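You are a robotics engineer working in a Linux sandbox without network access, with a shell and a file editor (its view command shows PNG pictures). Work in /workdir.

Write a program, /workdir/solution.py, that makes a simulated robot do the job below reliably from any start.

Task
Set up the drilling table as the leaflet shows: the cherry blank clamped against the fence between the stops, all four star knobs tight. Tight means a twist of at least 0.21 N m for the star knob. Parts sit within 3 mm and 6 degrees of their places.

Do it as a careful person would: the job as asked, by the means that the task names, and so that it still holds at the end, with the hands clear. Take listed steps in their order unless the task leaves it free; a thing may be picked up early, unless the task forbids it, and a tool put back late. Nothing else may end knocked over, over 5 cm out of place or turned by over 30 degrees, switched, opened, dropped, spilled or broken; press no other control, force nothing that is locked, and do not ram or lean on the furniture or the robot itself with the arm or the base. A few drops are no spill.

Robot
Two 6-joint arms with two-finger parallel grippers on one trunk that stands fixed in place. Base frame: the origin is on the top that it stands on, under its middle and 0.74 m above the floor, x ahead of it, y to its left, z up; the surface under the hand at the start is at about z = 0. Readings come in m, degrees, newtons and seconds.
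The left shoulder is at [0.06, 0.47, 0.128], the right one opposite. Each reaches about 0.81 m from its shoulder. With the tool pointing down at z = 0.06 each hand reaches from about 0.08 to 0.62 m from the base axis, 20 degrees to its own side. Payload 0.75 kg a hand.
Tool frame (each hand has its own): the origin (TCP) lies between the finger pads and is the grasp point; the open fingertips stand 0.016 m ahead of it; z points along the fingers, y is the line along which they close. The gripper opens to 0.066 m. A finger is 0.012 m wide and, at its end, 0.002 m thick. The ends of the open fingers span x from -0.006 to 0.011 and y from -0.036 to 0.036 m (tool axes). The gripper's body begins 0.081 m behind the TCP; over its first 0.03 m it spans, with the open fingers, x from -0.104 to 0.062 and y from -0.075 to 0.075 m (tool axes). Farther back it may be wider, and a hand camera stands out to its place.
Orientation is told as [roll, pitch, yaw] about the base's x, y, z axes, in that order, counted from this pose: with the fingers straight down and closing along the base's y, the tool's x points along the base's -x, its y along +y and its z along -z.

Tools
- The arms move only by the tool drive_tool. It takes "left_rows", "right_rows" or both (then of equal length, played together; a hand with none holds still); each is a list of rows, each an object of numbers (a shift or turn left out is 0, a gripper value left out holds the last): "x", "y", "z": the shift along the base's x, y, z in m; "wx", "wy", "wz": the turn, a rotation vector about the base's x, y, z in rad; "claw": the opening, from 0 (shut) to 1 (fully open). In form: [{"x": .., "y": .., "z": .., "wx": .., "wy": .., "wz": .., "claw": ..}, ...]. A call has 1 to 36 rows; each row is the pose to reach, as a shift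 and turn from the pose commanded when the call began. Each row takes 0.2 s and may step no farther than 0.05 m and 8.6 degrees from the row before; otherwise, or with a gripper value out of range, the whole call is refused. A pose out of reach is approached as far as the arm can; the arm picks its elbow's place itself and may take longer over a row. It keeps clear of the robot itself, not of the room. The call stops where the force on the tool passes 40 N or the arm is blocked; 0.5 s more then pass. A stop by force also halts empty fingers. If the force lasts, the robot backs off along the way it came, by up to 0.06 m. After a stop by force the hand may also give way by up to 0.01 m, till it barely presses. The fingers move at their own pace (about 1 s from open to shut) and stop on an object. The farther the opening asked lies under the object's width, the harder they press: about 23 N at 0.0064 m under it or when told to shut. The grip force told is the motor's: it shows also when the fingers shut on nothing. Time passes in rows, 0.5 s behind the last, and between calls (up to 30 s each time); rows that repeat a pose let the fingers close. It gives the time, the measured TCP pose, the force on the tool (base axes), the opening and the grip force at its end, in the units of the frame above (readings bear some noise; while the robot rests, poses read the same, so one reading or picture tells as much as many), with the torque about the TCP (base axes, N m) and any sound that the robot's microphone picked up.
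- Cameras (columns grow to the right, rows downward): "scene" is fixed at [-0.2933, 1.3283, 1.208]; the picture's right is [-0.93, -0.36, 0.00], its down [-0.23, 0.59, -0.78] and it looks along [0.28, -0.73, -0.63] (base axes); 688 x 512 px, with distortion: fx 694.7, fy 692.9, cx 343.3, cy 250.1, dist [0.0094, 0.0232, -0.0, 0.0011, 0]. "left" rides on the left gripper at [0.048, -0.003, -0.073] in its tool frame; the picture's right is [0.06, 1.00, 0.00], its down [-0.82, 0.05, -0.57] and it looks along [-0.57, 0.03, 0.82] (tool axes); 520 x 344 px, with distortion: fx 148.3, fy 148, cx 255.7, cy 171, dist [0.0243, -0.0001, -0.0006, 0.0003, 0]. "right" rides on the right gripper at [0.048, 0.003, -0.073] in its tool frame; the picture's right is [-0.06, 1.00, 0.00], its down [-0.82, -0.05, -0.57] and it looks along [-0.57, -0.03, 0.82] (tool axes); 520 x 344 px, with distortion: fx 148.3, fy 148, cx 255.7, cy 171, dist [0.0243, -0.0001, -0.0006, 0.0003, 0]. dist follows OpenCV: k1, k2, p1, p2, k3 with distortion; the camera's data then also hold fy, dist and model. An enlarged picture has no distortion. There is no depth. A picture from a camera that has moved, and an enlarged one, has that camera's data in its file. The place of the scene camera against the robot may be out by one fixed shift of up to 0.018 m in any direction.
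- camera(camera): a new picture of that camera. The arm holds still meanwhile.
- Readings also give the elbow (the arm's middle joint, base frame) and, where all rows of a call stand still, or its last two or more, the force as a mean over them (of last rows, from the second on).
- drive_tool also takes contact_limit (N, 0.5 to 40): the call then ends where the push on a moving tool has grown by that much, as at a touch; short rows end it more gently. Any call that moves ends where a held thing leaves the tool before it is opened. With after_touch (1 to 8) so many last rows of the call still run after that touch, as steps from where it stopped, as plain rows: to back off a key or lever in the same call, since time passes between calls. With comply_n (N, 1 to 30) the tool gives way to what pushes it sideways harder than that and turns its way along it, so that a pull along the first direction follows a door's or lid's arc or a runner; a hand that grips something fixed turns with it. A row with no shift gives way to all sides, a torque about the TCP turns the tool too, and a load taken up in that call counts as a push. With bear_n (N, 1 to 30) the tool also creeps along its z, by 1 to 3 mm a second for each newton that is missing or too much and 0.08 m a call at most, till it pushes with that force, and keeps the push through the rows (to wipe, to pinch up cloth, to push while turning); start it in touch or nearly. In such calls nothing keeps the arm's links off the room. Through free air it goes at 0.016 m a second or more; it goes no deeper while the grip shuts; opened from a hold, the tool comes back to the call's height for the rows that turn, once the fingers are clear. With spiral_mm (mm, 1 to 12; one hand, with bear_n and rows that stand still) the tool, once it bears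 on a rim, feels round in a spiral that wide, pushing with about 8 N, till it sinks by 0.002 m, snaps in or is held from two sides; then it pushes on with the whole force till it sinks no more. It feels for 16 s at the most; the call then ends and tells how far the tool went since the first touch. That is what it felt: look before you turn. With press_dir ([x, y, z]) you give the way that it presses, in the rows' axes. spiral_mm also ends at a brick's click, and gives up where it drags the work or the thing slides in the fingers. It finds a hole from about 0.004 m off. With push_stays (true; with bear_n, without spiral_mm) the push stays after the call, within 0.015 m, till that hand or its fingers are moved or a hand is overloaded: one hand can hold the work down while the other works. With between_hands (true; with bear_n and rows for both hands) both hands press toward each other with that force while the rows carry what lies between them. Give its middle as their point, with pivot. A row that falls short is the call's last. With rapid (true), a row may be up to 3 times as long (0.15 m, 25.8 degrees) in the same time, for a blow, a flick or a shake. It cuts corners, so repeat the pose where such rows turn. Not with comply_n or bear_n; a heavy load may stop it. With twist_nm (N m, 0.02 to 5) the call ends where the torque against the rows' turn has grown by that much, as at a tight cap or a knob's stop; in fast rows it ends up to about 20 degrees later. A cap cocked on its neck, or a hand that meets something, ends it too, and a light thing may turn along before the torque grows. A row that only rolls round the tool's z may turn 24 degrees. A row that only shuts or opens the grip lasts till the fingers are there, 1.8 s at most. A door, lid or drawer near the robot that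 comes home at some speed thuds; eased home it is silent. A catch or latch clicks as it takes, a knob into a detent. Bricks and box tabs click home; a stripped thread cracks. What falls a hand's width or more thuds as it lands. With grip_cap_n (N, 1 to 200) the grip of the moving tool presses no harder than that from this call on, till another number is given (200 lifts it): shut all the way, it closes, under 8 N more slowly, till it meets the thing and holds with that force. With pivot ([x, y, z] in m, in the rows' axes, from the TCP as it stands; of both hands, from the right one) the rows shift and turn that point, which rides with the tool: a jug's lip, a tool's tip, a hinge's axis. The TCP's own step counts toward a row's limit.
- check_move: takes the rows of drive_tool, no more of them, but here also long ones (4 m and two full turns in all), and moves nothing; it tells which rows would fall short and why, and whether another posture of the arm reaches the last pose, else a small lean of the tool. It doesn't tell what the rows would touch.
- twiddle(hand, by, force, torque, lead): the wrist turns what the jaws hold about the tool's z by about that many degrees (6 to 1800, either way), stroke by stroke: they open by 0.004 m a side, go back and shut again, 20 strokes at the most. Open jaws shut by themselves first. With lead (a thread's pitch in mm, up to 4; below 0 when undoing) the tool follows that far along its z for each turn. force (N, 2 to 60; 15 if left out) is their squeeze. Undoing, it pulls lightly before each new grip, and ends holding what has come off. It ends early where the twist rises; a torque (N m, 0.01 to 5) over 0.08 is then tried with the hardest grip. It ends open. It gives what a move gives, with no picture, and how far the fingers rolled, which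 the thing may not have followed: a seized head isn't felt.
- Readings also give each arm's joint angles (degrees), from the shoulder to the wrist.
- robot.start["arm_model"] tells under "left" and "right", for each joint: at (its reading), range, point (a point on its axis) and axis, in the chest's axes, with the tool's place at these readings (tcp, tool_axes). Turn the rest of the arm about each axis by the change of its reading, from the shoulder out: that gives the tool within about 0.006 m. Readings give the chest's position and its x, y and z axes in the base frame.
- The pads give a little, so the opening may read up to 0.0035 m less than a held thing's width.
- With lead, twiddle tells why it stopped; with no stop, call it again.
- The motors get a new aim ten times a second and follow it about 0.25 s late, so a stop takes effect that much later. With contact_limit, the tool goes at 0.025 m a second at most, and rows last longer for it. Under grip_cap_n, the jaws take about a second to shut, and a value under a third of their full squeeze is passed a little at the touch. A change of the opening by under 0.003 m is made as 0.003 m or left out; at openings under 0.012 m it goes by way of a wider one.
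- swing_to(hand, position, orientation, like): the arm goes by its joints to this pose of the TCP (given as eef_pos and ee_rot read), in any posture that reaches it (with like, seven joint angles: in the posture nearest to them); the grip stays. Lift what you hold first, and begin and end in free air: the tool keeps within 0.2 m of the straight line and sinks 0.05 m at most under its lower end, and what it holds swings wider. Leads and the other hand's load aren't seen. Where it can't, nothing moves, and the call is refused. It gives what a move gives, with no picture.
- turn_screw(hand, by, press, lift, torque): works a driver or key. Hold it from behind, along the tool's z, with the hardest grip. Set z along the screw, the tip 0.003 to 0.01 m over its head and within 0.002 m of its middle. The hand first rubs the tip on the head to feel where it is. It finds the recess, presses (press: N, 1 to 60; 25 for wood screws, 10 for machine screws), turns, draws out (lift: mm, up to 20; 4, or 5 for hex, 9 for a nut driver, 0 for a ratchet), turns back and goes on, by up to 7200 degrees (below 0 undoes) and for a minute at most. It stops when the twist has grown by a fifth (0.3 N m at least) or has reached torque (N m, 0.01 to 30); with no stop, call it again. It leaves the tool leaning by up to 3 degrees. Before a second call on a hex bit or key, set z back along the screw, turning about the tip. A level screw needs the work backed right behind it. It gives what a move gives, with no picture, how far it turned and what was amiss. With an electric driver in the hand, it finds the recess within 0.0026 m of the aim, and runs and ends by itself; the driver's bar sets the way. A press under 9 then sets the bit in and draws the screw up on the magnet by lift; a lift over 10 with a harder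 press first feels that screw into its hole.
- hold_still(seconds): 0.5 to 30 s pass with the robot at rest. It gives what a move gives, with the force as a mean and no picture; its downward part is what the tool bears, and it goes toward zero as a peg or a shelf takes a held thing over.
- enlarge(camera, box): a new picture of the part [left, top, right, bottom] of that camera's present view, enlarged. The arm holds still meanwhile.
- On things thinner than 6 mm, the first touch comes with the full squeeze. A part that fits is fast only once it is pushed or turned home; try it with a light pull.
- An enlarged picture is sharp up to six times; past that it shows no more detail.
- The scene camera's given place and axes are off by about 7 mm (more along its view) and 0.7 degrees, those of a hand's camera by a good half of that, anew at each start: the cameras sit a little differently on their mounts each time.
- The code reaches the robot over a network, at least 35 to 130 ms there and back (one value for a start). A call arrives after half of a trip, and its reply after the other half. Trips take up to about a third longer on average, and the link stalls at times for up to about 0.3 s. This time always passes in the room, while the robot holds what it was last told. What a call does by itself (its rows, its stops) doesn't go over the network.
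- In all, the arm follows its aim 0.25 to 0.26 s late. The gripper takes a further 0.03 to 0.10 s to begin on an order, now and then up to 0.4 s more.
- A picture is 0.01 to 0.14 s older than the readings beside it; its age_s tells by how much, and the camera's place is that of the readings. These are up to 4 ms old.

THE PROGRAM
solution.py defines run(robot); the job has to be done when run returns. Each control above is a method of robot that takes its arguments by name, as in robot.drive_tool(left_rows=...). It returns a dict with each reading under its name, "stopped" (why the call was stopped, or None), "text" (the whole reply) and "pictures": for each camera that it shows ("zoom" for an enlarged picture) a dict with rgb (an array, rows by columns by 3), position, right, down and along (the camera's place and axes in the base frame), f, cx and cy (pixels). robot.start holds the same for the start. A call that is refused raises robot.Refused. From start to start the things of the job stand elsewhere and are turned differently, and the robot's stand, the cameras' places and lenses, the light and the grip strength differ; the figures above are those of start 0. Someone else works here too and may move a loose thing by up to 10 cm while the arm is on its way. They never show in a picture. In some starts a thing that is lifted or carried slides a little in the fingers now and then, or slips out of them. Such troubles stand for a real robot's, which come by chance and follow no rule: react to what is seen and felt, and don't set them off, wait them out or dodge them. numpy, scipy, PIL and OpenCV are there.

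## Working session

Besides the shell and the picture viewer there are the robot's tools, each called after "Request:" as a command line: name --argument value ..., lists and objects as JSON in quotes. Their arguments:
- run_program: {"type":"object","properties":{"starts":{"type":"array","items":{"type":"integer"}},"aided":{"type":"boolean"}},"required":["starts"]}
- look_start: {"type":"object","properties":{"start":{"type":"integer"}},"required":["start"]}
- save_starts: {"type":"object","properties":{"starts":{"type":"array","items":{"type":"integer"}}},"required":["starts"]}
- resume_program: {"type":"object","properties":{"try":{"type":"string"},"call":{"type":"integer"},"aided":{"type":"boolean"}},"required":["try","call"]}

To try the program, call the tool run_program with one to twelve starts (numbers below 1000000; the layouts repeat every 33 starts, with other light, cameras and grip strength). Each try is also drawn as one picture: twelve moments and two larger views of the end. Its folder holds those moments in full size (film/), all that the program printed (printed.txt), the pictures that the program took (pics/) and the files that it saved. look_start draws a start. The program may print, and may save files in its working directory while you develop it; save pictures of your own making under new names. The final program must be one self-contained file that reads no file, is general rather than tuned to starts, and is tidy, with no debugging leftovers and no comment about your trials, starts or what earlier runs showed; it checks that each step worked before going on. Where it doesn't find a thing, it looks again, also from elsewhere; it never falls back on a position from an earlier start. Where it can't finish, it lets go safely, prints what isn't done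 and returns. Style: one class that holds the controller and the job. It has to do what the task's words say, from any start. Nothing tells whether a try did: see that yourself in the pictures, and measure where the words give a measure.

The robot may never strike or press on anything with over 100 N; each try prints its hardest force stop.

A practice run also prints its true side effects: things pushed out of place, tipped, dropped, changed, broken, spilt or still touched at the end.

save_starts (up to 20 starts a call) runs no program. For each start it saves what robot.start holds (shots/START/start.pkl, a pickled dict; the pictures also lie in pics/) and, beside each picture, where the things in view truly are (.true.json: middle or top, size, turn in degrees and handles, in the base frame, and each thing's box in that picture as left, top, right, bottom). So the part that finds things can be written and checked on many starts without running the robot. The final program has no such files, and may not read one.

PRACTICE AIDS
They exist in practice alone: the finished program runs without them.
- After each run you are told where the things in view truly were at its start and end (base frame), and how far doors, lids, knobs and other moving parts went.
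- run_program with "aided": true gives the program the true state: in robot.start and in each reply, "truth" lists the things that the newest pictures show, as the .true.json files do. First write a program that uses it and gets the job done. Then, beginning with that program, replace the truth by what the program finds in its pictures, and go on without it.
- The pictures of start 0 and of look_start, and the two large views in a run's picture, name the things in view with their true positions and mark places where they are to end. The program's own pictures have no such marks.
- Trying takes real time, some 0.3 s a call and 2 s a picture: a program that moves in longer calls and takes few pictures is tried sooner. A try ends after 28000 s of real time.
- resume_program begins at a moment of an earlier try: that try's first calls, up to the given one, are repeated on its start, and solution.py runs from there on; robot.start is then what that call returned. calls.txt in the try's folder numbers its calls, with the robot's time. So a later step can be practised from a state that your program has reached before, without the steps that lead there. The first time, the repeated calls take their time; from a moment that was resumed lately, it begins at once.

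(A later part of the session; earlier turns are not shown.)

```bash
cd /workdir && cat src/20_vision.py src/25_spot.py
```

```text
# ---------------------------------------------------------------- matching models to pictures

CHANNELS = np.array([[1 / 3, 1 / 3, 1 / 3], [0.7, 0.0, -0.7], [0.4, -0.8, 0.4]], np.float32)


def make_view(picture, pose, balance=1.0):
    """A picture without distortion, as brightness and two colour channels, with its camera's pose."""
    rgb, f = np.ascontiguousarray(picture["rgb"]), picture["f"]
    centre, valid = np.array([picture["cx"], picture["cy"]], float), np.ones(rgb.shape[:2], np.uint8)
    if "dist" in picture:
        lens = np.array([[f, 0, centre[0]], [0, picture["fy"], centre[1]], [0, 0, 1]])
        ideal = np.array([[f, 0, centre[0]], [0, f, centre[1]], [0, 0, 1]])
        maps = cv2.initUndistortRectifyMap(lens, np.asarray(picture["dist"], float), None, ideal,
                                           rgb.shape[1::-1], cv2.CV_32FC1)
        rgb = cv2.remap(rgb, *maps, cv2.INTER_CUBIC, borderMode=cv2.BORDER_REPLICATE)
        valid = cv2.remap(valid, *maps, cv2.INTER_NEAREST)
    rgb = (rgb * balance).astype(np.float32)
    return Record(rgb=rgb, image=rgb @ CHANNELS.T, f=f, centre=centre, size=np.array(rgb.shape[1::-1]),
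                  valid=cv2.erode(valid, np.ones((9, 9), np.uint8), borderValue=0) > 0, pose=pose, slopes={},
                  reach=9.0, masks=[])


def project(view, points):
    """Pixels and depths of points."""
    local = carry(inverse(view.pose), points)
    depth = np.maximum(local[..., 2], 5 * MM)
    return view.f * local[..., :2] / depth[..., None] + view.centre, local[..., 2]


def rays(view, pixels):
    local = np.concatenate([(pixels - view.centre) / view.f, np.ones_like(pixels[..., :1])], -1)
    return unit(local @ view.pose[:3, :3].T)


def inside(view, pixels):
    index = np.clip(pixels, 0, view.size - 1).astype(int)
    return view.valid[index[..., 1], index[..., 0]]


def sample(image, pixels):
    """Interpolated values at a rows x columns x 2 array of pixels."""
    return cv2.remap(image, pixels.astype(np.float32), None, cv2.INTER_LINEAR, borderMode=cv2.BORDER_REPLICATE)


def cast(bodies, origin, directions):
    """What rays meet first: distance, expected colour, doubt in its brightness, and which body."""
    count = len(directions)
    distance, owner = np.full(count, np.inf), np.full(count, -1)
    colour, doubt = np.tile(np.array(BENCH[:3], float), (count, 1)), np.full(count, BENCH[3])
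    normal = np.tile(Z, (count, 1))
    for number, (model, pose) in enumerate(bodies):
        start, ways = carry(inverse(pose), origin), directions @ pose[:3, :3]
        offset = model.middle - start
        if not np.any(offset @ offset - (ways @ offset) ** 2 < model.radius ** 2):
            continue
        for piece in model.solids:
            offset = piece.middle - start
            near = np.flatnonzero(offset @ offset - (ways @ offset) ** 2 < piece.radius ** 2)
            if not len(near):
                continue
            rate = ways[near] @ piece.planes[:, :3].T
            reach = -(piece.planes[:, :3] @ start + piece.planes[:, 3]) / np.where(rate == 0, 1e-12, rate)
            entries = np.where(rate < 0, reach, -np.inf)
            entry = entries.max(1)
            hit = (entry < np.where(rate >= 0, reach, np.inf).min(1)) & (entry > 0) & (entry < distance[near])
            near = near[hit]
            distance[near], owner[near] = entry[hit], number
            colour[near], doubt[near] = piece.colour[:3], piece.colour[3]
            normal[near] = piece.planes[entries[hit].argmax(1), :3] @ pose[:3, :3].T
    upward = np.clip(normal[:, 2], 0, 1)
    return Record(distance=distance, owner=owner, normal=normal, doubt=doubt + 0.3 * (1 - upward),
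                  colour=colour * (0.45 + 0.55 * upward)[:, None])


def clearance(points, bodies):
    """How far the nearest of these points lies from the bodies, up to 3 cm; below zero inside one."""
    least = 30 * MM
    for model, pose in bodies:
        local = carry(inverse(pose), points)
        if np.linalg.norm(local - model.middle, axis=1).min() < model.radius + least:
            for piece in model.solids:
                least = min(least, (local @ piece.planes[:, :3].T + piece.planes[:, 3]).max(1).min())
    return least


def tint(colour):
    """Colour without brightness."""
    channels = (np.asarray(colour, float) + 6) @ CHANNELS.T
    return channels[..., 1:] / channels[..., :1]


def visible_edges(view, bodies, others=(), spacing=4.0):
    """The edge points of bodies that the view shows, with the contrast to expect across each."""
    eye = view.pose[:3, 3]
    points, tangents, steps = [], [], []
    for model, pose in bodies:
        own, along = model.points, model.tangents
        local = carry(inverse(pose), eye)
        for x, y, radius, low, high in model.rods:
            side = unit(np.cross(Z, local - (x, y, 0))) * radius
            line = np.array([[x, y, z] for z in np.arange(low + EDGE_STEP / 2, high - 2 * MM, EDGE_STEP)])
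            own = np.vstack([own, line + side, line - side])
            along = np.vstack([along, np.tile(Z, (2 * len(line), 1))])
        points.append(carry(pose, own))
        tangents.append(along @ pose[:3, :3].T)
        steps.append(np.arange(len(own)))
    points, tangents, steps = np.vstack(points), np.vstack(tangents), np.concatenate(steps)
    pixels, depth = project(view, points)
    run = project(view, points + EDGE_STEP * tangents)[0] - pixels
    length = np.maximum(np.linalg.norm(run, axis=1), 1e-6)
    keep = (depth > 0.02) & inside(view, pixels) & (steps * 0.618034 % 1 < length / spacing)
    points, pixels, run = points[keep], pixels[keep], unit(run[keep])
    normals = np.c_[-run[:, 1], run[:, 0]]
    everything = list(bodies) + list(others) + view.masks
    reach = np.linalg.norm(points - eye, axis=1)
    seen = cast(everything, eye, unit(points - eye)).distance > reach - 0.8 * MM
    points, pixels, normals = points[seen], pixels[seen], normals[seen]
    ahead, behind = (cast(everything, eye, rays(view, pixels + side * normals)) for side in (1.5, -1.5))
    change = (ahead.colour - behind.colour) @ CHANNELS.T
    hue = tint(ahead.colour) - tint(behind.colour)
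    ratio = np.abs(np.log(ahead.colour.mean(1) / behind.colour.mean(1)))
    sure = ratio > np.hypot(ahead.doubt, behind.doubt)
    coloured = np.linalg.norm(hue, axis=1) > 0.22
    contrast = np.where(coloured[:, None], np.c_[np.zeros(len(hue)), unit(hue)], X)
    contrast = unit(np.where(sure[:, None], unit(change) + 0.7 * coloured[:, None] * contrast, contrast))
    real = (ratio > 0.02) | coloured | (np.sum(ahead.normal * behind.normal, 1) < 0.95)
    real &= np.maximum(ahead.doubt, behind.doubt) < MASK[3]
    return Record(points=points[real], pixels=pixels[real], normals=normals[real], contrast=contrast[real],
                  signed=(sure | coloured)[real])


def pixel_rates(view, points, normals, frame):
    """How fast edge points cross their edges in the picture as the frame shifts and turns."""
    local = carry(inverse(view.pose), points)
    across = np.c_[normals, -np.sum(normals * local[:, :2], 1) / local[:, 2]] * (view.f / local[:, 2:])
    across = across @ view.pose[:3, :3].T @ frame[:3, :3]
    return np.c_[across, np.cross(carry(inverse(frame), points), across)]


def edge_peaks(view, edges, reach):
    """Places and strengths (0 to 1) of the contrast steps on a line across each edge point."""
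    offsets = np.arange(-reach - 2, reach + 3.0)
    lines = edges.pixels[:, None] + offsets[:, None] * edges.normals[:, None]
    along = (edges.normals[:, ::-1] * (1, -1))[:, None]
    profile = sum(sample(view.image, lines + side * along) for side in (-2, -1, 0, 1, 2)) / 5
    slope = np.einsum("nkc,nc->nk", gaussian_filter1d(profile, 0.9, axis=1, order=1), edges.contrast)
    slope = np.where(edges.signed[:, None], slope, np.abs(slope))
    before, here, after = slope[:, :-2], slope[:, 1:-1], slope[:, 2:]
    peak = (here > before) & (here >= after) & (here > 1.0)
    places = offsets[1:-1] + np.where(peak, 0.5 * (before - after) / np.minimum(before - 2 * here + after, -1e-6), 0)
    return places, np.where(peak, here ** 2 / (here ** 2 + 3.0 ** 2), 0.0)


def refine(views, bodies, frame, doubt, others=(), start=np.eye(4), reaches=(8, 4, 3)):
    """Moves rigidly joined bodies onto their edges in the views.

    doubt is the covariance of their place, along and about the axes of frame. The result holds the
    move, the share of their edges that was found, and the doubt that remains.
    """
    total, prior = to_vector(inverse(frame) @ start @ frame), np.linalg.inv(doubt)
    result = Record(move=start, share=0.0, count=0, doubt=doubt)
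    for reach in reaches:
        found = []
        for view in views:
            edges = visible_edges(view, [(model, result.move @ pose) for model, pose in bodies], others)
            if len(edges.points) >= 8:
                found.append((pixel_rates(view, edges.points, edges.normals, result.move @ frame),
                              *edge_peaks(view, edges, reach)))
        if not found:
            return Record(move=start, share=0.0, count=0, doubt=doubt)
        rates, places, strengths = map(np.concatenate, zip(*found))
        rows, step = np.arange(len(places)), np.zeros(6)
        noise = 0.5 ** 2 * max(len(rows) / 25, 1)
        for width in np.geomspace(reach / 1.5, 0.8, 8):
            votes = strengths * np.exp(-0.5 * ((places - (rates @ step)[:, None]) / width) ** 2)
            best = votes.argmax(1)
            weights = votes[rows, best] / noise
            information = rates.T @ (weights[:, None] * rates) + prior
            step = np.linalg.solve(information, rates.T @ (weights * places[rows, best]) - prior @ total)
        total = to_vector(from_vector(total) @ from_vector(step))
        result = Record(move=frame @ from_vector(total) @ inverse(frame), share=float(votes[rows, best].mean()),
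                        count=len(rows), doubt=np.linalg.inv(information))
    return result


def edge_scores(view, edges, pixels, blur):
    """How well the edges, drawn at each of many sets of pixels, lie on contrast in the view."""
    if blur not in view.slopes:
        smooth = cv2.GaussianBlur(view.image, (0, 0), blur)
        view.slopes[blur] = [cv2.Sobel(smooth, cv2.CV_32F, *way, scale=blur / 8) for way in ((1, 0), (0, 1))]
    across, down = (np.einsum("hnc,nc->hn", sample(slope, pixels), edges.contrast) for slope in view.slopes[blur])
    slope = across * edges.normals[:, 0] + down * edges.normals[:, 1]
    stray = np.abs(across * edges.normals[:, 1] - down * edges.normals[:, 0])
    slope = np.maximum(np.where(edges.signed, slope, np.abs(slope)) - stray, 0)
    return np.mean(inside(view, pixels) * slope ** 2 / (slope ** 2 + 4.0 ** 2), 1)


def search(view, bodies, frame, doubt, others=(), keep=3):
    """The best few of many trial moves, drawn from the doubt and then from around the best."""
    edges = visible_edges(view, bodies, others)
    if len(edges.points) < 12:
        return []
    chosen = slice(None, None, len(edges.points) // 140 + 1)
    edges = Record(**{name: value[chosen] for name, value in vars(edges).items()})
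    local = carry(inverse(frame), edges.points)
    spread = np.random.default_rng(0).standard_normal((1500, 6)) @ np.linalg.cholesky(doubt).T
    steps = 1.2 * spread
    for blur, narrowing in ((4.0, 0.35), (2.0, 0.0)):
        points = local @ Rotation.from_rotvec(steps[:, 3:]).as_matrix().transpose(0, 2, 1) + steps[:, None, :3]
        pixels = project(view, carry(frame, points))[0]
        scores, found = edge_scores(view, edges, pixels, blur), []
        while len(found) < (2 * keep if narrowing else keep) and (not found or scores.max() > 0):
            found.append(scores.argmax())
            scores[np.linalg.norm(pixels - pixels[found[-1]], axis=2).mean(1) < 1.5 * blur] = 0
        steps = np.resize(steps[found], spread.shape) + narrowing * spread
    return [frame @ from_vector(step) @ inverse(frame) for step in steps[:len(found)]]


def match(views, bodies, frame, doubt, others=(), enough=0.8):
    """The best fit of the bodies within the doubt; the first view is the widest."""
    def merit(other):
        step = to_vector(inverse(frame) @ other.move @ frame)
        return other.share * min(other.count / max(fit.count, 30), 1) - 0.008 * step @ np.linalg.solve(doubt, step)

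    fit = refine(views[:1], bodies, frame, doubt, others)
    if fit.share < enough:
        fit = max([fit] + [refine(views[:1], bodies, frame, doubt, others, start, (5, 3))
                           for start in search(views[0], bodies, frame, doubt, others)], key=merit)
    return refine(views, bodies, frame, doubt, others, fit.move) if len(views) > 1 else fit


# ---------------------------------------------------------------- finding things on the bench

CELL = 2.5 * MM
GROUND = np.stack(np.meshgrid(np.arange(-0.22, 0.8, CELL), np.arange(-0.76, 0.76, CELL), [0.0], indexing="ij"), -1)[:, :, 0]


def hide(view, bodies):
    """Notes how far the view reaches before it meets these bodies."""
    pixels = np.stack(np.meshgrid(*(np.arange(2.0, side, 4) for side in view.size)), -1)
    reach = cast(bodies, view.pose[:3, 3], rays(view, pixels).reshape(-1, 3)).distance.reshape(pixels.shape[:2])
    view.reach = np.minimum(view.reach, reach.clip(0, 9)).astype(np.float32)


def seen_from_above(view, places):
    """The colours of these places in the view, and how well it shows each of them (0 to 1)."""
    pixels, depth = project(view, places)
    offsets = view.pose[:3, 3] - places
    distance = np.linalg.norm(offsets, axis=2)
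    free = sample(cv2.erode(view.reach, None), pixels / 4 - 0.5) > distance - 4 * MM
    steep = offsets[..., 2] / distance
    return sample(view.rgb, pixels), ((depth > 0) & inside(view, pixels) & free & (steep > 0.55)) * steep ** 12


def likeness(model, colours):
    """How much each cell looks like the model's top, from 0 to 1. A knob is grey, so it is known by its dark hole."""
    if model is KNOB:
        light = np.log(np.maximum(colours.mean(2), 0) + 5)
        ring = cv2.circle(np.zeros((9, 9), np.uint8), (4, 4), 4, 1)
        return np.clip((cv2.erode(light, ring) - light) / 0.6, 0, 1)
    tints = (tint(colours) @ (1, 1j)) / (tint(model.colour[:3]) @ (1, 1j))
    leeway = np.interp(colours.max(2), (200, 245), (7 * DEG, 30 * DEG))
    return np.exp(-0.5 * (np.angle(tints) / leeway) ** 2) * np.clip(np.abs(tints) * 3 - 0.7, 0, 1)


def footprint(model, yaw):
    """The cells under the model's top, and those of a band around it."""
    reach = int((norm(model.middle[:2]) + model.radius) / CELL) + 8
    steps = np.arange(-reach, reach + 1) * CELL / MM
    x, y = np.moveaxis(np.stack(np.meshgrid(steps, steps, indexing="ij"), -1) @ turn(Z, yaw)[:2, :2], -1, 0)
    if model is KNOB:
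        masks = np.hypot(x, y) < 4, np.abs(np.hypot(x, y) - 28) < 5
    else:
        outside = np.min([np.max([xs[0] - x, x - xs[1], ys[0] - y, y - ys[1]], 0) for xs, ys in model.patches], 0)
        masks = outside < 0, np.abs(outside - 9) < 5
    return [(mask / mask.sum()).astype(np.float32) for mask in masks]


def stands_free(model, pose, others):
    core = [model.middle + way * 8 * MM for way in (X, -X, Y, -Y)] + [model.solids[0].middle]
    return clearance(carry(pose, core), others) > 0


def spot(views, model, ground, others, keep):
    """Where patches of the model's colour and outline lie on free ground, as (score, pose) pairs."""
    like, weight = np.zeros((2, *ground.shape[:2]), np.float32)
    for view in views:
        middle = ((view.pose[:2, 3] - ground[0, 0, :2]) / CELL).astype(int)
        window = tuple(slice(max(cell - 150, 0), cell + 150) for cell in middle)
        colours, shown = seen_from_above(view, ground[window] + model.top * MM * Z)
        if shown.any():
            like[window] += shown * likeness(model, colours)
            weight[window] += shown
    layers = like / np.maximum(weight, 1e-9), (weight > 0).astype(np.float32)
    period = 2 * np.pi / max(model.symmetry, 2)
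    yaws = [0.0] if model is KNOB else np.arange(0, period, min(15 * DEG, 12 * MM / model.radius))
    scores = []
    for yaw in yaws:
        on_top, top_shown, on_band, band_shown = (cv2.filter2D(layer, -1, cells, borderType=cv2.BORDER_CONSTANT)
                                                  for cells in footprint(model, yaw) for layer in layers)
        scores.append((on_top / np.maximum(top_shown, 0.4) - on_band / np.maximum(band_shown, 0.4)) * top_shown.clip(0) ** 0.5)
    scores, best = np.max(scores, 0), np.argmax(scores, 0)
    found = []
    while len(found) < keep and scores.max() > (0.12 if model is KNOB else 0.3):
        cell = np.unravel_index(scores.argmax(), scores.shape)
        pose = shift(*ground[cell]) @ turn(Z, yaws[best[cell]])
        free = stands_free(model, pose, others)
        if free:
            found.append((float(scores[cell]), pose))
        scores[np.linalg.norm(ground - ground[cell], axis=2) < (max(25 * MM, 0.8 * model.radius) if free else 10 * MM)] = 0
    return found


def ways_to_lie(model, pose):
    """The poses that share this one's outline but differ in their edges."""
    if model is KNOB:
        return [pose @ turn(Z, yaw * DEG) for yaw in (0, 15, 30, 45)]
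    if model is RISER:
        upright = [flat(*carry(pose, model.middle)[:2], heading(pose) + yaw, pose[2, 3]) for yaw in (0, np.pi / 2)]
        return [pose] + [each @ turn(X, tilt * DEG, model.middle) for each in upright for tilt in (0, -20, 20)]
    return [pose, pose @ turn(Z, np.pi, model.middle)] if model.symmetry == 1 else [pose]


def identify(views, model, pose, doubt, others):
    """The way of lying that fits the views best, as a fit that also holds the pose."""
    fits = []
    for each in ways_to_lie(model, pose):
        fits.append(match(views, [(model, each)], each @ shift(*model.middle), doubt, others))
        fits[-1].pose = fits[-1].move @ each
    return max(fits, key=lambda fit: fit.share)


def best_views(views, model, pose):
    """The views in the order of how much they show of a thing, and from how near."""
    corners = carry(pose, model.corners[::len(model.corners) // 40 + 1] * (1, 1, 0) + model.top * MM * Z)[None]
    return sorted(views, key=lambda view: -np.mean(seen_from_above(view, corners)[1] ** 0.1))
```

```bash
cd /workdir && cat src/30_arm.py src/40_job.py
```

```text
# ---------------------------------------------------------------- the arms

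MOVING = [0, 1, 3, 4, 5, 6]     # the third of the seven listed joints is fixed
HAND_LENGTH, LONGEST = 0.2, 0.599
FULL_OPENING = 0.066
KNOB_OPENING = 0.05
PITCH, THREAD = 1.25 * MM, 7 * MM     # the studs' pitch, and how far a knob travels on its thread
TIGHT = 0.3                           # N m, with a margin over the 0.21 that is asked for
SAFE_HEIGHT = 0.112             # above the highest thing on the table
PAD = np.array([2.7, 0.0, 16.0]) * MM     # the middle of the fingertips, in the tool's frame


def read_pose(readings, hand):
    pose = shift(*readings[hand + "_eef_pos"])
    pose[:3, :3] = Rotation.from_euler("xyz", readings[hand + "_ee_rot"], degrees=True).as_matrix()
    return pose @ DOWN


def camera_pose(picture):
    pose = shift(*picture["position"])
    pose[:3, :3] = Rotation.from_matrix(np.c_[picture["right"], picture["down"], picture["along"]]).as_matrix()
    return pose


def make_arm(start, hand):
    """An arm's geometry and state.

    errors holds the offsets of its joints, of its camera and of its base, which calibration finds;
    command holds the joint angles that it was last told, as far as its moves have shown them.
    """
    model, chest = start["arm_model"][hand], np.array(start["chest position"])
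    tool = shift(*(model["tcp"] + chest))
    tool[:3, :3] = Rotation.from_matrix(np.transpose(model["tool_axes"])).as_matrix()
    points, zero = np.array(model["point"])[MOVING] + chest, np.radians(model["at"])[MOVING]
    doubt = block_diag(doubt_of(1.5 * DEG / MM, (4, 3, 2)), doubt_of(0.5, 0.3), doubt_of((25, 25, 4), (0.5, 0.5, 4)))
    return Record(name=hand, side=np.sign(points[1, 1]), shoulder=points[1], points=points, zero=zero, tool=tool,
                  axes=unit(np.array(model["axis"])[MOVING]), limits=np.radians(model["range"])[MOVING],
                  mount=inverse(read_pose(start, hand)) @ camera_pose(start["pictures"][hand]),
                  errors=np.zeros(18), doubt=doubt, trim=np.zeros(6), balance=np.ones(3),
                  joints=zero, command=zero, moves=0, opening=FULL_OPENING, held=None, grip=None)


def forward(arm, joints):
    """The tool's pose as it reads at these joint angles, and its rates of shift and turn with each."""
    pose, axes, points = np.eye(4), [], []
    for axis, point, angle in zip(arm.axes, arm.points, joints - arm.zero):
        axes.append(pose[:3, :3] @ axis)
        points.append(carry(pose, point))
        pose = pose @ turn(axis, angle, point)
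    pose = pose @ arm.tool
    return pose, np.hstack([np.cross(axes, pose[:3, 3] - points), axes]).T


def backward(arm, pose, joints=None):
    """The joint angles at which the tool reads this pose, or None."""
    wrist = carry(pose, -HAND_LENGTH * Z) - arm.shoulder
    if joints is None:
        joints, now = arm.zero.copy(), arm.points[4] - arm.shoulder
        joints[0] += arm.axes[0, 2] * wrap(np.arctan2(wrist[1], wrist[0]) - np.arctan2(now[1], now[0]))
        joints[5] += np.sign(arm.axes[5, 2]) * heading(pose @ inverse(forward(arm, joints)[0]))
        joints[5] = wrap(joints[5])
    for _ in range(20):
        reached, rates = forward(arm, joints)
        miss = gap(reached, pose)
        if norm(miss) < 3e-5:
            return joints
        step = np.linalg.solve(rates.T @ rates + 1e-7 * np.eye(6), rates.T @ miss)
        joints = joints + step / max(1.0, np.abs(step).max() / 0.5)
        joints[2] = max(joints[2], 13 * DEG)
    return None


def true_pose(arm, joints):
    """Where the tool truly is at these joint angles, as far as calibration knows."""
    return moved(from_vector(arm.errors[12:]) @ forward(arm, joints + arm.errors[:6])[0], arm.trim)


def joints_for(arm, pose, near=None):
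    """The joint angles that truly put the tool at this pose, or None."""
    pose = inverse(from_vector(arm.errors[12:])) @ moved(pose, -arm.trim)
    if norm(carry(pose, -HAND_LENGTH * Z) - arm.shoulder) > LONGEST + 5 * MM:
        return None
    joints = backward(arm, pose, None if near is None else near + arm.errors[:6])
    return None if joints is None else joints - arm.errors[:6]


def error_rates(arm):
    """How the tool's pose, as its camera sees it, changes with the arm's errors (in the tool's axes)."""
    pose, rates = forward(arm, arm.joints + arm.errors[:6])
    lever = np.block([[np.eye(3), np.cross(np.eye(3), pose[:3, 3]).T], [np.zeros((3, 3)), np.eye(3)]])
    axes = block_diag(pose[:3, :3].T, pose[:3, :3].T)
    return np.hstack([axes @ rates, np.eye(6), axes @ lever])


def play(arm, joints):
    """The middle and the half width of the slack within which friction holds each joint behind its command."""
    axis, outward = arm.axes[1], np.cross(arm.axes[1], Z)
    upper = turn(axis, joints[1] - arm.zero[1], arm.shoulder)
    elbow = carry(upper, arm.points[2])
    wrist = carry(upper @ turn(axis, joints[2] - arm.zero[2], arm.points[2]), arm.points[4])
    hand = forward(arm, np.r_[arm.zero[0], joints[1:]])[0][:3, 2] * HAND_LENGTH
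    upper_arm, forearm, hand = np.array([elbow - arm.shoulder, wrist - elbow, hand]) @ outward
    load = (arm.held.model.mass if arm.held else 0) * np.array([0, upper_arm + forearm + hand, forearm + hand, 0, hand, 0])
    sag = np.array([0, 3.2 * upper_arm + 2.7 * forearm + 0.6 * hand, 1.45 * forearm + 0.6 * hand, 0, 1.3 * hand, 0])
    half = np.array([0.14, 0.35 + 1.67 * abs(upper_arm + forearm), 0.39, 0.10, 0.14, 0.16])
    return -(sag + 2.4 * load) * DEG, (half + np.abs(load) * (0, 1.7, 0.7, 0, 0.5, 0)) * DEG


def stretch(arm, pose):
    """How far the wrist lies from the shoulder at this pose of the tool."""
    return norm(carry(inverse(from_vector(arm.errors[12:])) @ pose, -HAND_LENGTH * Z) - arm.shoulder)


def hand_points(opening, grip=None, model=None):
    """Points all over the gripper, and over what it holds, in the tool's frame."""
    points = [(x, y, z) for x in np.linspace(-104, 62, 7) for y in np.linspace(-75, 75, 6) for z in (-81, -130)]
    for up in (0, 5, 11, 18, 26, 36, 46, 58, 75):
        for x in np.linspace(-2.2 - 0.355 * up, 7.7 + 0.2 * up, 3 + up // 15):
            for y in (0.1 * up, 2.1 + 0.44 * up):
                points += [(x, side * (opening / MM / 2 + y), 16.1 - up) for side in (-1, 1)]
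    points = np.array(points) * MM
    return np.vstack([points, carry(grip, model.points[::12])]) if model else points


def aloft(arm, pose, points, retreat=0.0):
    """The pose, raised till these points clear all low things, and drawn back into the arm's reach."""
    pose = raised(pose, max(SAFE_HEIGHT - carry(pose, points)[:, 2].min(), 0))
    outward = (carry(pose, -HAND_LENGTH * Z) - arm.shoulder) * (1, 1, 0)
    pose = shift(*-unit(outward) * np.clip(norm(outward) - 0.3, 0, retreat)) @ pose
    while stretch(arm, pose) > LONGEST - 6 * MM:
        pose = shift(*-unit(outward) * 2 * MM) @ pose
    return pose


def grips(model):
    """The ways to hold a part: the tool's pose in the part's frame, and the width between the fingers."""
    for yaw, width, x, tip in model.grips:
        depth = (model.top - tip) / 2 * MM
        for tilt in np.arange(-48, 49, 6) * DEG:
            tool = tool_pose((x * MM, 0, tip * MM + depth), yaw * DEG, tilt) @ shift(*(depth * Z - PAD))
            yield Record(tool=tool, width=width * MM, opening=min((width + (18 if model is KNOB else 14)) * MM, FULL_OPENING))


def alike(model, pose):
    """The poses in which a part looks just the same."""
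    return [pose @ turn(Z, 2 * np.pi * step / model.symmetry) for step in range(model.symmetry)]


def withdrawn(pose, distance):
    """The tool moved up by this much, along the faces that it grips."""
    return shift(*unit(Z - pose[2, 1] * pose[:3, 1]) * distance) @ pose


def effort(arm, pose, rise, points, others):
    """How awkward it is to have the tool at this pose, and so much above it; infinite where it cannot be."""
    slant, far = np.arccos(np.clip(-pose[2, 2], -1, 1)), max(stretch(arm, pose), stretch(arm, withdrawn(pose, rise)))
    if slant > 58 * DEG or far > LONGEST - 6 * MM:
        return np.inf
    links = np.linspace(arm.shoulder, carry(pose, -HAND_LENGTH * Z), 20)
    points, beside_mast = carry(pose, points), np.linalg.norm(links[:, :2], axis=1).min()
    room = min(clearance(points, others), points[:, 2].min() + 2 * MM, (beside_mast - 0.07) / 6)
    joints = joints_for(arm, pose) if room > -3 * MM else None
    if joints is None:
        return np.inf
    spare = np.min([joints - arm.limits[:, 0], arm.limits[:, 1] - joints])
    if spare < 4 * DEG:
        return np.inf
    return (slant / (10 * DEG) + abs(joints[5]) / (120 * DEG) + max(1 - spare / (20 * DEG), 0)
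            + (max(far - 0.54, 0) / 0.018) ** 2 + (max(6 * MM - room, 0) / (2.5 * MM)) ** 2)


# ---------------------------------------------------------------- the job

class Unfinished(Exception):
    """A step of the leaflet could not be done."""


def make_seat(model, pose, entry=0.0):
    """Where a part belongs, and how many millimetres above that its fit begins."""
    return Record(model=model, poses=alike(model, pose), entry=entry * MM)


def nearest(poses, pose):
    """The one of these poses that is turned most like the other."""
    return min(poses, key=lambda each: norm(gap(each, pose)[3:]))


def sits(part, seat):
    miss = gap(nearest(seat.poses, part.pose), part.pose)
    return norm(miss[:2]) < 2.8 * MM and abs(miss[2]) < 3.5 * MM and norm(miss[3:]) < (11 if part.model is KNOB else 5) * DEG


class DrillingTableJob:
    """Drives both arms, keeps track of the parts and works through the leaflet."""

    def __init__(self, robot):
        self.robot = robot
        self.readings = robot.start
        self.arms = [make_arm(robot.start, hand) for hand in ("left", "right")]
        self.table = None
        self.leaflet, self.parts = [], []
        self.busy = self.arms[1]
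        for arm in self.arms:
            self.update(arm)
            arm.command = arm.joints + play(arm, arm.joints)[0]

    # ------------------------------------------------------------ moving

    def update(self, arm):
        rough = np.radians(self.readings[arm.name + "_joint angles"])[MOVING]
        exact = backward(arm, read_pose(self.readings, arm.name), rough)
        arm.joints = rough if exact is None else exact
        arm.opening = self.readings[arm.name + "_grip_width"]

    def pose(self, arm):
        return true_pose(arm, arm.joints)

    def send(self, arm, aims, opening=None, **options):
        """Commands these joint angles, each in as few rows as may be; tells whether they all ran."""
        commands = [arm.command]
        for aim in aims:
            step = gap(forward(arm, commands[-1])[0], forward(arm, aim)[0])
            count = int(max(norm(step[:3]) / 0.035, norm(step[3:]) / (8 * DEG))) + 1
            commands += list(np.linspace(commands[-1], aim, count + 1)[1:])
        claw = {} if opening is None else {"claw": float(np.clip(opening / FULL_OPENING, 0, 1))}
        for first in range(1, len(commands), 36):
            start, chunk = forward(arm, arm.command)[0], commands[first:first + 36]
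            steps = [gap(start, forward(arm, command)[0]).tolist() for command in chunk]
            rows = [dict(zip(("x", "y", "z", "wx", "wy", "wz"), step), **claw) for step in steps]
            self.readings = self.robot.drive_tool(**{arm.name + "_rows": rows}, **options)
            arm.command = chunk[-1]
            for each in self.arms:
                self.update(each)
            if self.readings["stopped"] or any("out of reach" in key for key in self.readings):
                middle, half = play(arm, arm.joints)
                arm.command, arm.moves = arm.joints + np.clip(0, middle - half, middle + half), 0
                return False
        return True

    def drive(self, arm, path, touching=False, **options):
        """Leads the joints through a list of angles, each commanded ahead by what its friction holds back.

        The move ends with the commands in the middle of the slack, where the arm rests without creeping.
        """
        aims, anchor, ways = [], arm.joints, np.zeros(6)
        for joints in path:
            middle, half = play(arm, joints)
            moving = np.abs(joints - anchor) > 0.04 * DEG
            ways, anchor = np.where(moving, np.sign(joints - anchor), ways), np.where(moving, joints, anchor)
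            if not aims:     # a stop by torque takes its axis from the first row, so that one has to be a plain turn
                aims.append(arm.command + (joints - arm.joints) / 2 if "twist_nm" in options
                            else arm.joints + middle + 0.8 * ways * half)
            aims.append(joints + middle + ways * half)
        if not self.send(arm, aims + aims[-1:] * 4 + [path[-1] + middle], **options):
            return False
        if not touching:
            arm.moves += 1
            arm.command = arm.command + max(1 / arm.moves, 0.35) * (arm.joints - path[-1])
        return True

    def follow(self, arm, poses, **options):
        """Moves the tool through poses that lie close together."""
        path = [arm.joints]
        for pose in poses:
            path.append(joints_for(arm, pose, path[-1]))
            if path[-1] is None:
                return False
        return self.drive(arm, path[1:], **options)

    def straight(self, arm, goal, stride=0.012, **options):
        return self.follow(arm, line(self.pose(arm), goal, stride), **options)

    def settle(self, arm, goal, tolerance, **options):
        """Moves straight to the goal, and again while the tool ends beside it."""
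        for _ in range(4):
            if not self.straight(arm, goal, **options) or norm(gap(self.pose(arm), goal)[:3] * (1, 1, 0.3)) < tolerance:
                return

    def route(self, arm, goal, retreat):
        """Joint angles that lead up, across above all low things, drawn back by retreat, and down to the goal."""
        points = hand_points(arm.opening, arm.grip, arm.held and arm.held.model)
        ends = [joints_for(arm, aloft(arm, pose, points, retreat)) for pose in (self.pose(arm), goal)]
        if ends[0] is None or ends[1] is None:
            return None
        poses = [true_pose(arm, joints) for joints in ends]
        count = int(max(norm(gap(*poses)[:3]) / 0.025, np.abs(ends[1] - ends[0]).max() / (5 * DEG))) + 2
        across = [aloft(arm, true_pose(arm, joints), points) for joints in np.linspace(*ends, count)]
        path = [arm.joints]
        for pose in line(self.pose(arm), poses[0], 0.025) + across[1:] + line(poses[1], goal, 0.025):
            path.append(joints_for(arm, pose, path[-1]))
            if path[-1] is None:
                return None
        tall = [(STAND, np.eye(4))] + self.leaflet
        room = [clearance(carry(true_pose(arm, joints), points), tall) for joints in path]
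        return path[1:] if min(room) > min(20 * MM, room[0] - 3 * MM, room[-1] - 3 * MM) else None

    def travel(self, arm, goal, **options):
        """Goes to a pose through free air, once the other arm is out of the way."""
        if self.busy not in (None, arm):
            self.park(self.busy)
        self.busy = arm
        arm.trim = np.zeros(6)
        for retreat in np.arange(0, 0.25, 0.04):
            path = self.route(arm, goal, retreat)
            if path:
                return self.drive(arm, path, **options)
        return False

    def park(self, arm):
        self.travel(arm, tool_pose((0.27, 0.44 * arm.side, 0.24), 0.0))
        self.busy = None

    def claw(self, arm, opening):
        """Eases whatever push the hand has, and then moves the fingers."""
        middle, half = play(arm, arm.joints)
        if np.any(np.abs(arm.command - arm.joints - middle) > 0.5 * half + 0.2 * DEG):
            self.send(arm, [arm.joints + middle])
        self.send(arm, [arm.command], opening)

    # ------------------------------------------------------------ looking

    def eye(self, arm):
        return self.pose(arm) @ from_vector(arm.errors[6:12]) @ arm.mount

    def picture(self, arm):
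        view = make_view(self.robot.camera(camera=arm.name)["pictures"][arm.name], self.eye(arm), arm.balance)
        view.masks = self.masks(arm)
        return view

    def close_up(self, arm, view, points):
        """An enlarged view of these points."""
        pixels = np.clip(project(view, points)[0], 0, view.size)
        half = view.size * np.clip(np.max(np.ptp(pixels, axis=0) / view.size) * 0.62, 0.18, 0.4)
        middle = np.clip((pixels.min(0) + pixels.max(0)) / 2, half, view.size - half)
        reply = self.robot.enlarge(camera=arm.name, box=[int(side) for side in np.r_[middle - half, middle + half]])
        close = make_view(reply["pictures"]["zoom"], view.pose, arm.balance)
        close.masks = view.masks
        return close

    def masks(self, arm):
        return [(finger_model(arm.opening, 1.5), self.pose(arm)), (STAND, np.eye(4))]

    def things(self, without=None):
        """All that is known to stand on the bench or to be held."""
        for arm in self.arms:
            if arm.held:
                arm.held.pose = self.pose(arm) @ arm.grip
        bodies = [(part.model, part.pose) for part in self.parts if part is not without]
        return bodies + self.leaflet + ([] if without is TABLE else [(TABLE, self.table)])

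    # ------------------------------------------------------------ calibrating

    def find_fingers(self, arm):
        """Learns where the camera sits from where it sees the fingers."""
        tool, fingers = self.pose(arm), [(finger_model(arm.opening), self.pose(arm))]
        wide = self.picture(arm)
        wide.masks = []
        views = [wide, self.close_up(arm, wide, carry(tool, fingers[0][0].points))]
        fit = max((refine(views, fingers, tool, doubt_of(4.5, 0.3), start=start) for spread in (4, 8)
                   for start in search(wide, fingers, tool, doubt_of(spread, 0.3), keep=5)), key=lambda each: each.share)
        if fit.share > 0.8:
            arm.mount = inverse(tool) @ inverse(fit.move) @ tool @ arm.mount
        return fit.share > 0.8

    def whiten(self, arm, view):
        """Learns the camera's colour cast from the grey bench."""
        hide(view, view.masks)
        colours, shown = seen_from_above(view, GROUND)
        colours = colours[shown > 0]
        tints = tint(colours)
        counts, reds, greens = np.histogram2d(*tints.T, bins=41, range=[(-0.3, 0.3)] * 2,
                                              weights=colours.mean(1) < np.percentile(colours.mean(1), 70))
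        red, green = np.unravel_index(cv2.GaussianBlur(counts, (0, 0), 1.5).argmax(), counts.shape)
        bench = np.median(colours[np.linalg.norm(tints - (reds[red], greens[green]), axis=1) < 0.05], 0)
        arm.balance = arm.balance * bench.mean() / bench

    def learn(self, arm, fit):
        """Corrects the arm's errors by a fit of the table, and trims away what they leave unexplained."""
        before = true_pose(arm, arm.joints) @ from_vector(arm.errors[6:12])
        seen = inverse(fit.move) @ before
        arm.trim = np.zeros(6)
        noise = fit.doubt + doubt_of(0.5, 0.12)
        start = arm.errors
        for _ in range(3):
            rates = error_rates(arm)
            miss = to_vector(inverse(self.pose(arm) @ from_vector(arm.errors[6:12])) @ seen) + rates @ (arm.errors - start)
            gain = arm.doubt @ rates.T @ np.linalg.inv(rates @ arm.doubt @ rates.T + noise)
            arm.errors = start + gain @ miss
        arm.doubt = arm.doubt - gain @ rates @ arm.doubt
        arm.doubt = (arm.doubt + arm.doubt.T) / 2
        arm.trim = gap(self.pose(arm), seen @ inverse(from_vector(arm.errors[6:12])))

    def sight_table(self, arm, views):
        """Places the hand, and with it the views, by the table's edges; tells whether that worked."""
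        arm.doubt[12:, 12:] += doubt_of((0.3, 0.3, 0), (0, 0, 0.03))     # the table may slide a little
        rates = error_rates(arm)
        for doubt in (doubt_of(1.2, 0.3), doubt_of(6, 1.5)):
            fit = match(views, [(TABLE, self.table)], self.pose(arm), 4 * rates @ arm.doubt @ rates.T + doubt, self.things(TABLE))
            if fit.share > 0.6 and fit.count >= 60:
                break
        else:
            return False
        self.learn(arm, fit)
        for view in views:
            view.pose, view.masks = self.eye(arm), self.masks(arm)
        return True

    def find_table(self, arm):
        """The arm's first sight of the table, which may be anywhere ahead of the robot."""
        for x, y in ((0.33, 0.06), (0.25, 0.02), (0.38, 0.16), (0.25, 0.2), (0.3, -0.03)):
            pose = tool_pose((x, y * arm.side, 0.23), 0.0, 10 * DEG)
            if not (self.travel(arm, pose, opening=FULL_OPENING) and self.find_fingers(arm)):
                continue
            self.whiten(arm, self.picture(arm))
            view = self.picture(arm)
            hide(view, view.masks)
            places = [place for z in np.arange(-45, 46, 15) for place in spot([view], TABLE, GROUND + z * MM * Z, [], 2)]
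            fits = [(match([view], [(TABLE, pose)], raised(pose, TOP * MM), doubt_of(10, (4, 4, 3)), enough=1.0), pose)
                    for _, spotted in sorted(places, key=lambda pair: -pair[0])[:4] for pose in ways_to_lie(TABLE, spotted)]
            fit, pose = max(fits, key=lambda pair: pair[0].share, default=(None, None))
            if fit and fit.share > 0.78:
                if self.table is None:
                    self.table = flat(*pose[:2, 3], heading(pose))
                self.learn(arm, Record(move=fit.move @ pose @ inverse(self.table), doubt=doubt_of(1, 0.3)))
                return True
        return False

    def calibrate(self, arm):
        """Looks at the table from all round, so that the arm's errors can be told apart."""
        outward = self.table[:2, 3] - arm.shoulder[:2]
        bearing = np.arctan2(outward[1], outward[0])
        views = []
        for back, aside, height, yaw, tilt, roll in ((0.14, 0.0, 0.17, 0, 0, 0), (0.11, 0.07, 0.16, -70, 0, 10),
                                                     (0.12, 0.02, 0.15, -130, -12, 0), (0.20, 0.0, 0.14, 0, 28, -12),
                                                     (0.11, -0.07, 0.16, 70, 0, -10), (0.12, -0.02, 0.15, 130, -12, 0),
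                                                     (0.08, 0.0, 0.14, 0, 15, 12)):
            place = carry(flat(*arm.shoulder[:2], bearing), (min(norm(outward) - back, 0.5), aside, height))
            if self.travel(arm, tool_pose(place, bearing + yaw * DEG, tilt * DEG) @ turn(X, roll * DEG)):
                view = self.picture(arm)
                if self.sight_table(arm, [view]):
                    views.append(view)
        if views and not self.leaflet:
            self.find_leaflet(views)
        if arm is self.arms[0]:
            drift = flat(*arm.errors[12:14], arm.errors[17])
            self.table = inverse(drift) @ self.table
            self.leaflet = [(model, inverse(drift) @ pose) for model, pose in self.leaflet]
            arm.errors[12:] = to_vector(inverse(drift) @ from_vector(arm.errors[12:]))
        return len(views) >= 3

    # ------------------------------------------------------------ finding the parts

    def find_leaflet(self, views):
        """The leaflet's easel stands somewhere behind the table, where the hands have to keep clear of it."""
        views = sorted(views, key=lambda view: -view.pose[0, 2])[:4]
        fits = []
        for y in np.arange(-0.16, 0.17, 0.08):
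            pose = self.table @ shift(0.17, y)
            fits.append(match(views, [(LEAFLET, pose)], pose, doubt_of((30, 35, 1), (0.3, 0.3, 8)), self.things(), 1.0))
            fits[-1].pose = fits[-1].move @ pose
        fit = max(fits, key=lambda each: each.share * min(each.count, 150))
        if fit.share > 0.6:
            self.leaflet = [(LEAFLET, fit.pose)]

    def survey_views(self, arm):
        """Pictures of the arm's side of the bench, from above."""
        views = []
        for bearing, reach, tilt in ((5, 0.27, -28), (60, 0.27, -28), (110, 0.27, -28), (78, 0.40, -15), (40, 0.40, -15),
                                     (5, 0.40, -15), (15, 0.51, 0), (48, 0.51, 0), (76, 0.51, 0)):
            bearing *= -arm.side * DEG
            for nearer in (0.0, 0.05, 0.1):
                place = carry(flat(*arm.shoulder[:2], bearing), (reach - nearer, 0, 0.2))
                pose = tool_pose(place, bearing, tilt * DEG + nearer * 3)
                if clearance(carry(pose, hand_points(FULL_OPENING)), self.leaflet) > 25 * MM:
                    if self.travel(arm, pose, opening=FULL_OPENING):
                        views.append(self.picture(arm))
                    break
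        return views

    def take_stock(self, views):
        """Finds anew all parts that are not fitted yet, where they were last seen or anywhere else."""
        former = [part for part in self.parts if not part.fitted]
        self.parts = [part for part in self.parts if part.fitted]
        ground = GROUND.copy()
        ground[np.all(np.abs(carry(inverse(self.table), GROUND)[..., :2]) < TABLE.corners.max(0)[:2], -1), 2] = TOP * MM
        for view in views:
            hide(view, view.masks + self.things())
        for model, number in KIT:
            missing = number - sum(part.model is model for part in self.parts)
            places = spot(views, model, ground, self.things() + [(STAND, np.eye(4))], missing + 4) if missing else []
            found = []
            for score, pose in places + [(0.2, part.pose) for part in former if part.model is model]:
                fits = [identify([view], model, pose, doubt_of((4, 4, 2), (1, 1, 5)), self.things())
                        for view in best_views(views, model, pose)[:2]]
                fit = max(fits, key=lambda each: each.share * (each.count > 12))
                if fit.share > 0.6:
                    found.append((fit.share + score / 2, fit.pose))
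            for _, pose in sorted(found, key=lambda pair: -pair[0]):
                if missing and stands_free(model, pose, [(part.model, part.pose) for part in self.parts
                                                         if part.model is model or not part.fitted]):
                    self.parts.append(Record(model=model, pose=pose, fitted=model is RACK))
                    missing -= 1
                    for view in views:
                        hide(view, [(model, pose)])

    def survey(self):
        arms = sorted(self.arms, key=lambda arm: arm is not self.busy)
        self.take_stock([view for arm in arms for view in self.survey_views(arm)])
```

```bash
cd /workdir && cat src/50_pick.py
```

```text
    # ------------------------------------------------------------ choosing grips

    def options(self, model, poses, rise, without=None):
        """For each arm and grip, the least effort with which it holds the part at one of these poses."""
        others, found = self.things(without) + [(STAND, np.eye(4))], {}
        for number, grip in enumerate(grips(model)):
            points = hand_points(grip.opening)
            for arm in self.arms:
                cost, pose = min(((effort(arm, pose @ grip.tool, rise, points, others), pose) for pose in poses),
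                                 key=lambda pair: pair[0])
                if cost < np.inf:
                    found[arm.name, number] = Record(cost=cost, arm=arm, grip=grip, tool=pose @ grip.tool)
        return found

    def resting_places(self, model):
        """Free places within the reach of both arms, where a part can wait for a new grip."""
        places = [self.table @ flat(x * MM, y * MM, yaw * DEG, z * MM) @ shift(*-model.middle * (1, 1, 0))
                  for x, y, z in ((-65, 0, TOP), (-165, 0, 0), (-165, 90, 0), (-165, -90, 0))
                  for yaw in range(0, 360 // model.symmetry, 30)]
        others = self.things() + [(STAND, np.eye(4))]
        return [pose for pose in places if clearance(carry(raised(pose, 20 * MM), model.points), others) > 12 * MM
                and clearance(carry(raised(pose, 5 * MM), model.points), others) > 4 * MM]

    def plan(self, seat, parts, failed):
        """The easiest way to get one of these parts to the seat, if need be by way of a resting place.

        failed lists the arms and grips that have let the job down; they count as harder.
        """
        model = seat.model
        ends = self.options(model, seat.poses, seat.entry + 6 * MM)
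        starts = [(part, self.options(model, alike(model, part.pose), 45 * MM, part)) for part in parts]

        def ways(ends, extra, via):
            return [Record(cost=start.cost + ends[key].cost * (1.5 if via is None else 1) + extra
                           + sum((key[0] == each[0]) + 2 * (key == each) for each in failed),
                           key=key, part=part, take=start, via=via)
                    for part, options in starts for key, start in options.items() if key in ends]

        plans = ways(ends, 0.0, None)
        if min((plan.cost for plan in plans), default=np.inf) > 15:
            for pose in self.resting_places(model):
                rests = self.options(model, alike(model, pose), 45 * MM)
                onward = min((rests[key].cost + 1.5 * ends[key].cost for key in rests if key in ends), default=np.inf)
                plans += ways(rests, onward + 6, pose)
        return min((plan for plan in plans if plan.cost < np.inf), key=lambda plan: plan.cost, default=None)

    # ------------------------------------------------------------ picking up

    def views_of(self, arm, model, pose):
        """A wide and a close view of a part; where the table is near, it places the hand first."""
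        wide = self.picture(arm)
        views = [wide, self.close_up(arm, wide, carry(pose, model.corners))]
        if np.all(np.abs(carry(inverse(self.table), pose[:3, 3])[:2]) < TABLE.corners.max(0)[:2]):
            self.sight_table(arm, views)
        return views

    def examine(self, arm, part, doubt=doubt_of((4, 4, 2), (1.5, 1.5, 4))):
        """Measures a part from close by; tells whether it is there."""
        fit = identify(self.views_of(arm, part.model, part.pose), part.model, part.pose, doubt, self.things(part))
        if fit.share > 0.45:
            part.pose = fit.pose
        return fit.share > 0.45

    def check_grip(self, arm):
        """Measures how the part lies in the fingers; tells whether it is still there."""
        part = arm.held
        if abs(arm.opening - arm.width) > 7 * MM:
            return False
        views = self.views_of(arm, part.model, self.held_pose(arm))
        tool = self.pose(arm)
        fits = []
        for doubt in (doubt_of((3, 1, 3), (1.5, 6, 2)), doubt_of((7, 1, 7), (2, 16, 3))):
            if not fits or fits[0].share < 0.5:
                fits.append(match(views, [(part.model, tool @ arm.grip)], tool @ shift(*PAD - 6 * MM * Z), doubt,
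                                  self.things(part), 0.65))
        fit = max(fits, key=lambda each: each.share - 0.1 * (each is not fits[0]))
        if fit.share > 0.35:
            arm.grip = inverse(tool) @ fit.move @ tool @ arm.grip
        return fit.share > 0.35

    def pick(self, plan):
        """Goes to the part, looks at it again and lifts it; tells whether the hand holds it."""
        part, arm, grip = plan.part, plan.take.arm, plan.take.grip
        lift = 22 * MM + part.model.top * MM - carry(grip.tool, PAD)[2]
        if not self.travel(arm, withdrawn(plan.take.tool, lift), opening=grip.opening):
            return False
        if not self.examine(arm, part):
            self.survey()
            return False
        tool = nearest([pose @ grip.tool for pose in alike(part.model, part.pose)], plan.take.tool)
        change = gap(plan.take.tool, tool)
        if norm(change[:3]) > 12 * MM or norm(change[3:]) > 12 * DEG:
            return False
        self.settle(arm, withdrawn(tool, lift - 14 * MM), 1.5 * MM)
        self.straight(arm, tool, 6 * MM)
        if norm(gap(self.pose(arm), tool)[:3]) > 2.5 * MM:
            self.straight(arm, tool, touching=True)
        if norm(gap(self.pose(arm), tool)[:3]) < 6 * MM:
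            self.claw(arm, 0.0)
            arm.held, arm.width, arm.grip = part, grip.width, inverse(grip.tool)
            if abs(arm.opening - grip.width) < 7 * MM:
                self.straight(arm, withdrawn(tool, 35 * MM))
                if self.check_grip(arm):
                    return True
                if abs(arm.opening - grip.width) < 7 * MM:
                    self.straight(arm, tool)
            arm.held = None
            self.claw(arm, grip.opening)
        self.straight(arm, withdrawn(tool, lift))
        return False

    # ------------------------------------------------------------ putting down

    def held_pose(self, arm):
        return self.pose(arm) @ arm.grip

    def approach(self, arm, seat):
        """Carries the held part to just above the seat, by sight; gives the pose that it is to sink to."""
        points, others = hand_points(arm.width + 10 * MM), self.things(arm.held)
        goal = min(seat.poses, key=lambda pose: effort(arm, pose @ inverse(arm.grip), seat.entry + 6 * MM, points, others))
        if not self.travel(arm, raised(goal, seat.entry + 9 * MM) @ inverse(arm.grip)):
            return None
        for _ in range(2):
            if not self.check_grip(arm):
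                return None
            self.settle(arm, raised(goal, seat.entry + 4 * MM) @ inverse(arm.grip), 0.9 * MM)
        return goal

    def height(self, arm, goal):
        return gap(goal, self.held_pose(arm))[2]

    def lower(self, arm, goal, level):
        """Lowers the held part, in steps too short to press hard, to this height; tells whether it got there."""
        left, stalls = self.height(arm, goal), 0
        while left > level + 0.5 * MM and stalls < (1 if left < level + 2.5 * MM else 2):
            step = 4.5 * MM if level else np.clip(left - 10 * MM, 4.5 * MM, 10 * MM)
            aim = raised(goal, max(left - step, level - 3 * MM))
            if not self.straight(arm, aim @ inverse(arm.grip), step / 2, touching=True):
                return False
            before, left = left, self.height(arm, goal)
            stalls = stalls + 1 if before - left < 1.2 * MM else 0
        return left < level + 2.5 * MM

    def feel(self, arm, goal, size):
        """Slides the held part round a spiral while it rests lightly, so that it drops into its fit."""
        centre, twist = raised(goal, self.height(arm, goal) - 2 * MM), min(size / arm.held.model.radius, 3 * DEG)
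        poses = []
        for angle in np.linspace(0, 6 * np.pi, 29):
            swell = min(angle / (3 * np.pi), 1, 6 - angle / np.pi)
            poses.append(centre @ flat(*swell * np.array([size * np.cos(angle), size * np.sin(angle), twist * np.sin(1.6 * angle)])))
        self.follow(arm, [pose @ inverse(arm.grip) for pose in poses], touching=True)

    def sink(self, arm, seat, goal):
        """Brings the held part through the mouth of its seat and home; tells whether it is seen to sit there."""
        for attempt in range(7):
            aim = goal @ flat(*0.6 * MM * np.sqrt(attempt) * np.array([np.cos(2.4 * attempt), np.sin(2.4 * attempt)]))
            for level in [seat.entry - 5 * MM] * int(10 * MM < seat.entry < self.height(arm, goal) + 5 * MM) + [0]:
                if not self.lower(arm, aim, level):
                    self.feel(arm, aim, (2.0 + 0.3 * attempt) * MM)
                    self.lower(arm, aim, level)
                if not self.check_grip(arm):
                    return False
                tilt = lean(inverse(goal) @ self.held_pose(arm))
                if self.height(arm, goal) > level + 3 * MM or tilt > 4 * DEG:
                    break
            else:
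                return True
            clear = min(self.height(arm, goal) + 4 * MM + tilt * arm.held.model.radius, seat.entry + 6 * MM)
            self.straight(arm, raised(self.pose(arm), max(clear - self.height(arm, goal), 3 * MM)), touching=True)
            self.settle(arm, raised(aim, clear) @ inverse(arm.grip), 1.2 * MM, touching=clear < seat.entry + 3 * MM)
        return False

    def let_go(self, arm):
        """Opens the fingers and draws them off the part."""
        part, tool = arm.held, self.pose(arm)
        part.pose, arm.held = tool @ arm.grip, None
        self.claw(arm, max(arm.width, arm.opening) + (16 if part.model is KNOB else 9) * MM)
        self.straight(arm, withdrawn(tool, 22 * MM + part.pose[2, 3] + part.model.top * MM - carry(tool, PAD)[2]))

    def put_back(self, arm, pose):
        """Sets down by touch alone whatever the fingers still hold."""
        if arm.opening > 4 * MM and self.travel(arm, raised(pose, 30 * MM) @ inverse(arm.grip)):
            self.lower(arm, pose, 0)
        self.let_go(arm)

    def deliver(self, plan, seat):
        """Takes a part to the seat, or to the plan's resting place; tells whether all went as planned."""
        part, arm = plan.part, plan.take.arm
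        if not self.pick(plan):
            return False
        seat = seat if plan.via is None else make_seat(part.model, plan.via)
        goal = self.approach(arm, seat)
        sunk = goal is not None and self.sink(arm, seat, goal)
        lost = arm.opening < 4 * MM
        if sunk:
            self.let_go(arm)
        else:
            self.put_back(arm, plan.take.tool @ inverse(plan.take.grip.tool))
        if lost or not self.examine(arm, part):
            self.survey()
        return sunk and sits(part, seat)

    def install(self, seat):
        """Fits one of the loose parts into the seat; gives that part."""
        failed, searches = [], 0
        while len(failed) < 10 and searches < 3:
            parts = [part for part in self.parts if part.model is seat.model and not part.fitted]
            there = [part for part in parts if norm(gap(seat.poses[0], part.pose)[:2]) < 20 * MM]
            if there and sits(there[0], seat):
                there[0].fitted = True
                return there[0]
            plan = self.plan(seat, there or parts, failed)
            if plan is None:
                searches += 1
                self.survey()
            elif not self.deliver(plan, seat):
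                failed.append(plan.key)
        raise Unfinished(f"the {seat.model.name} is not in its place")
```

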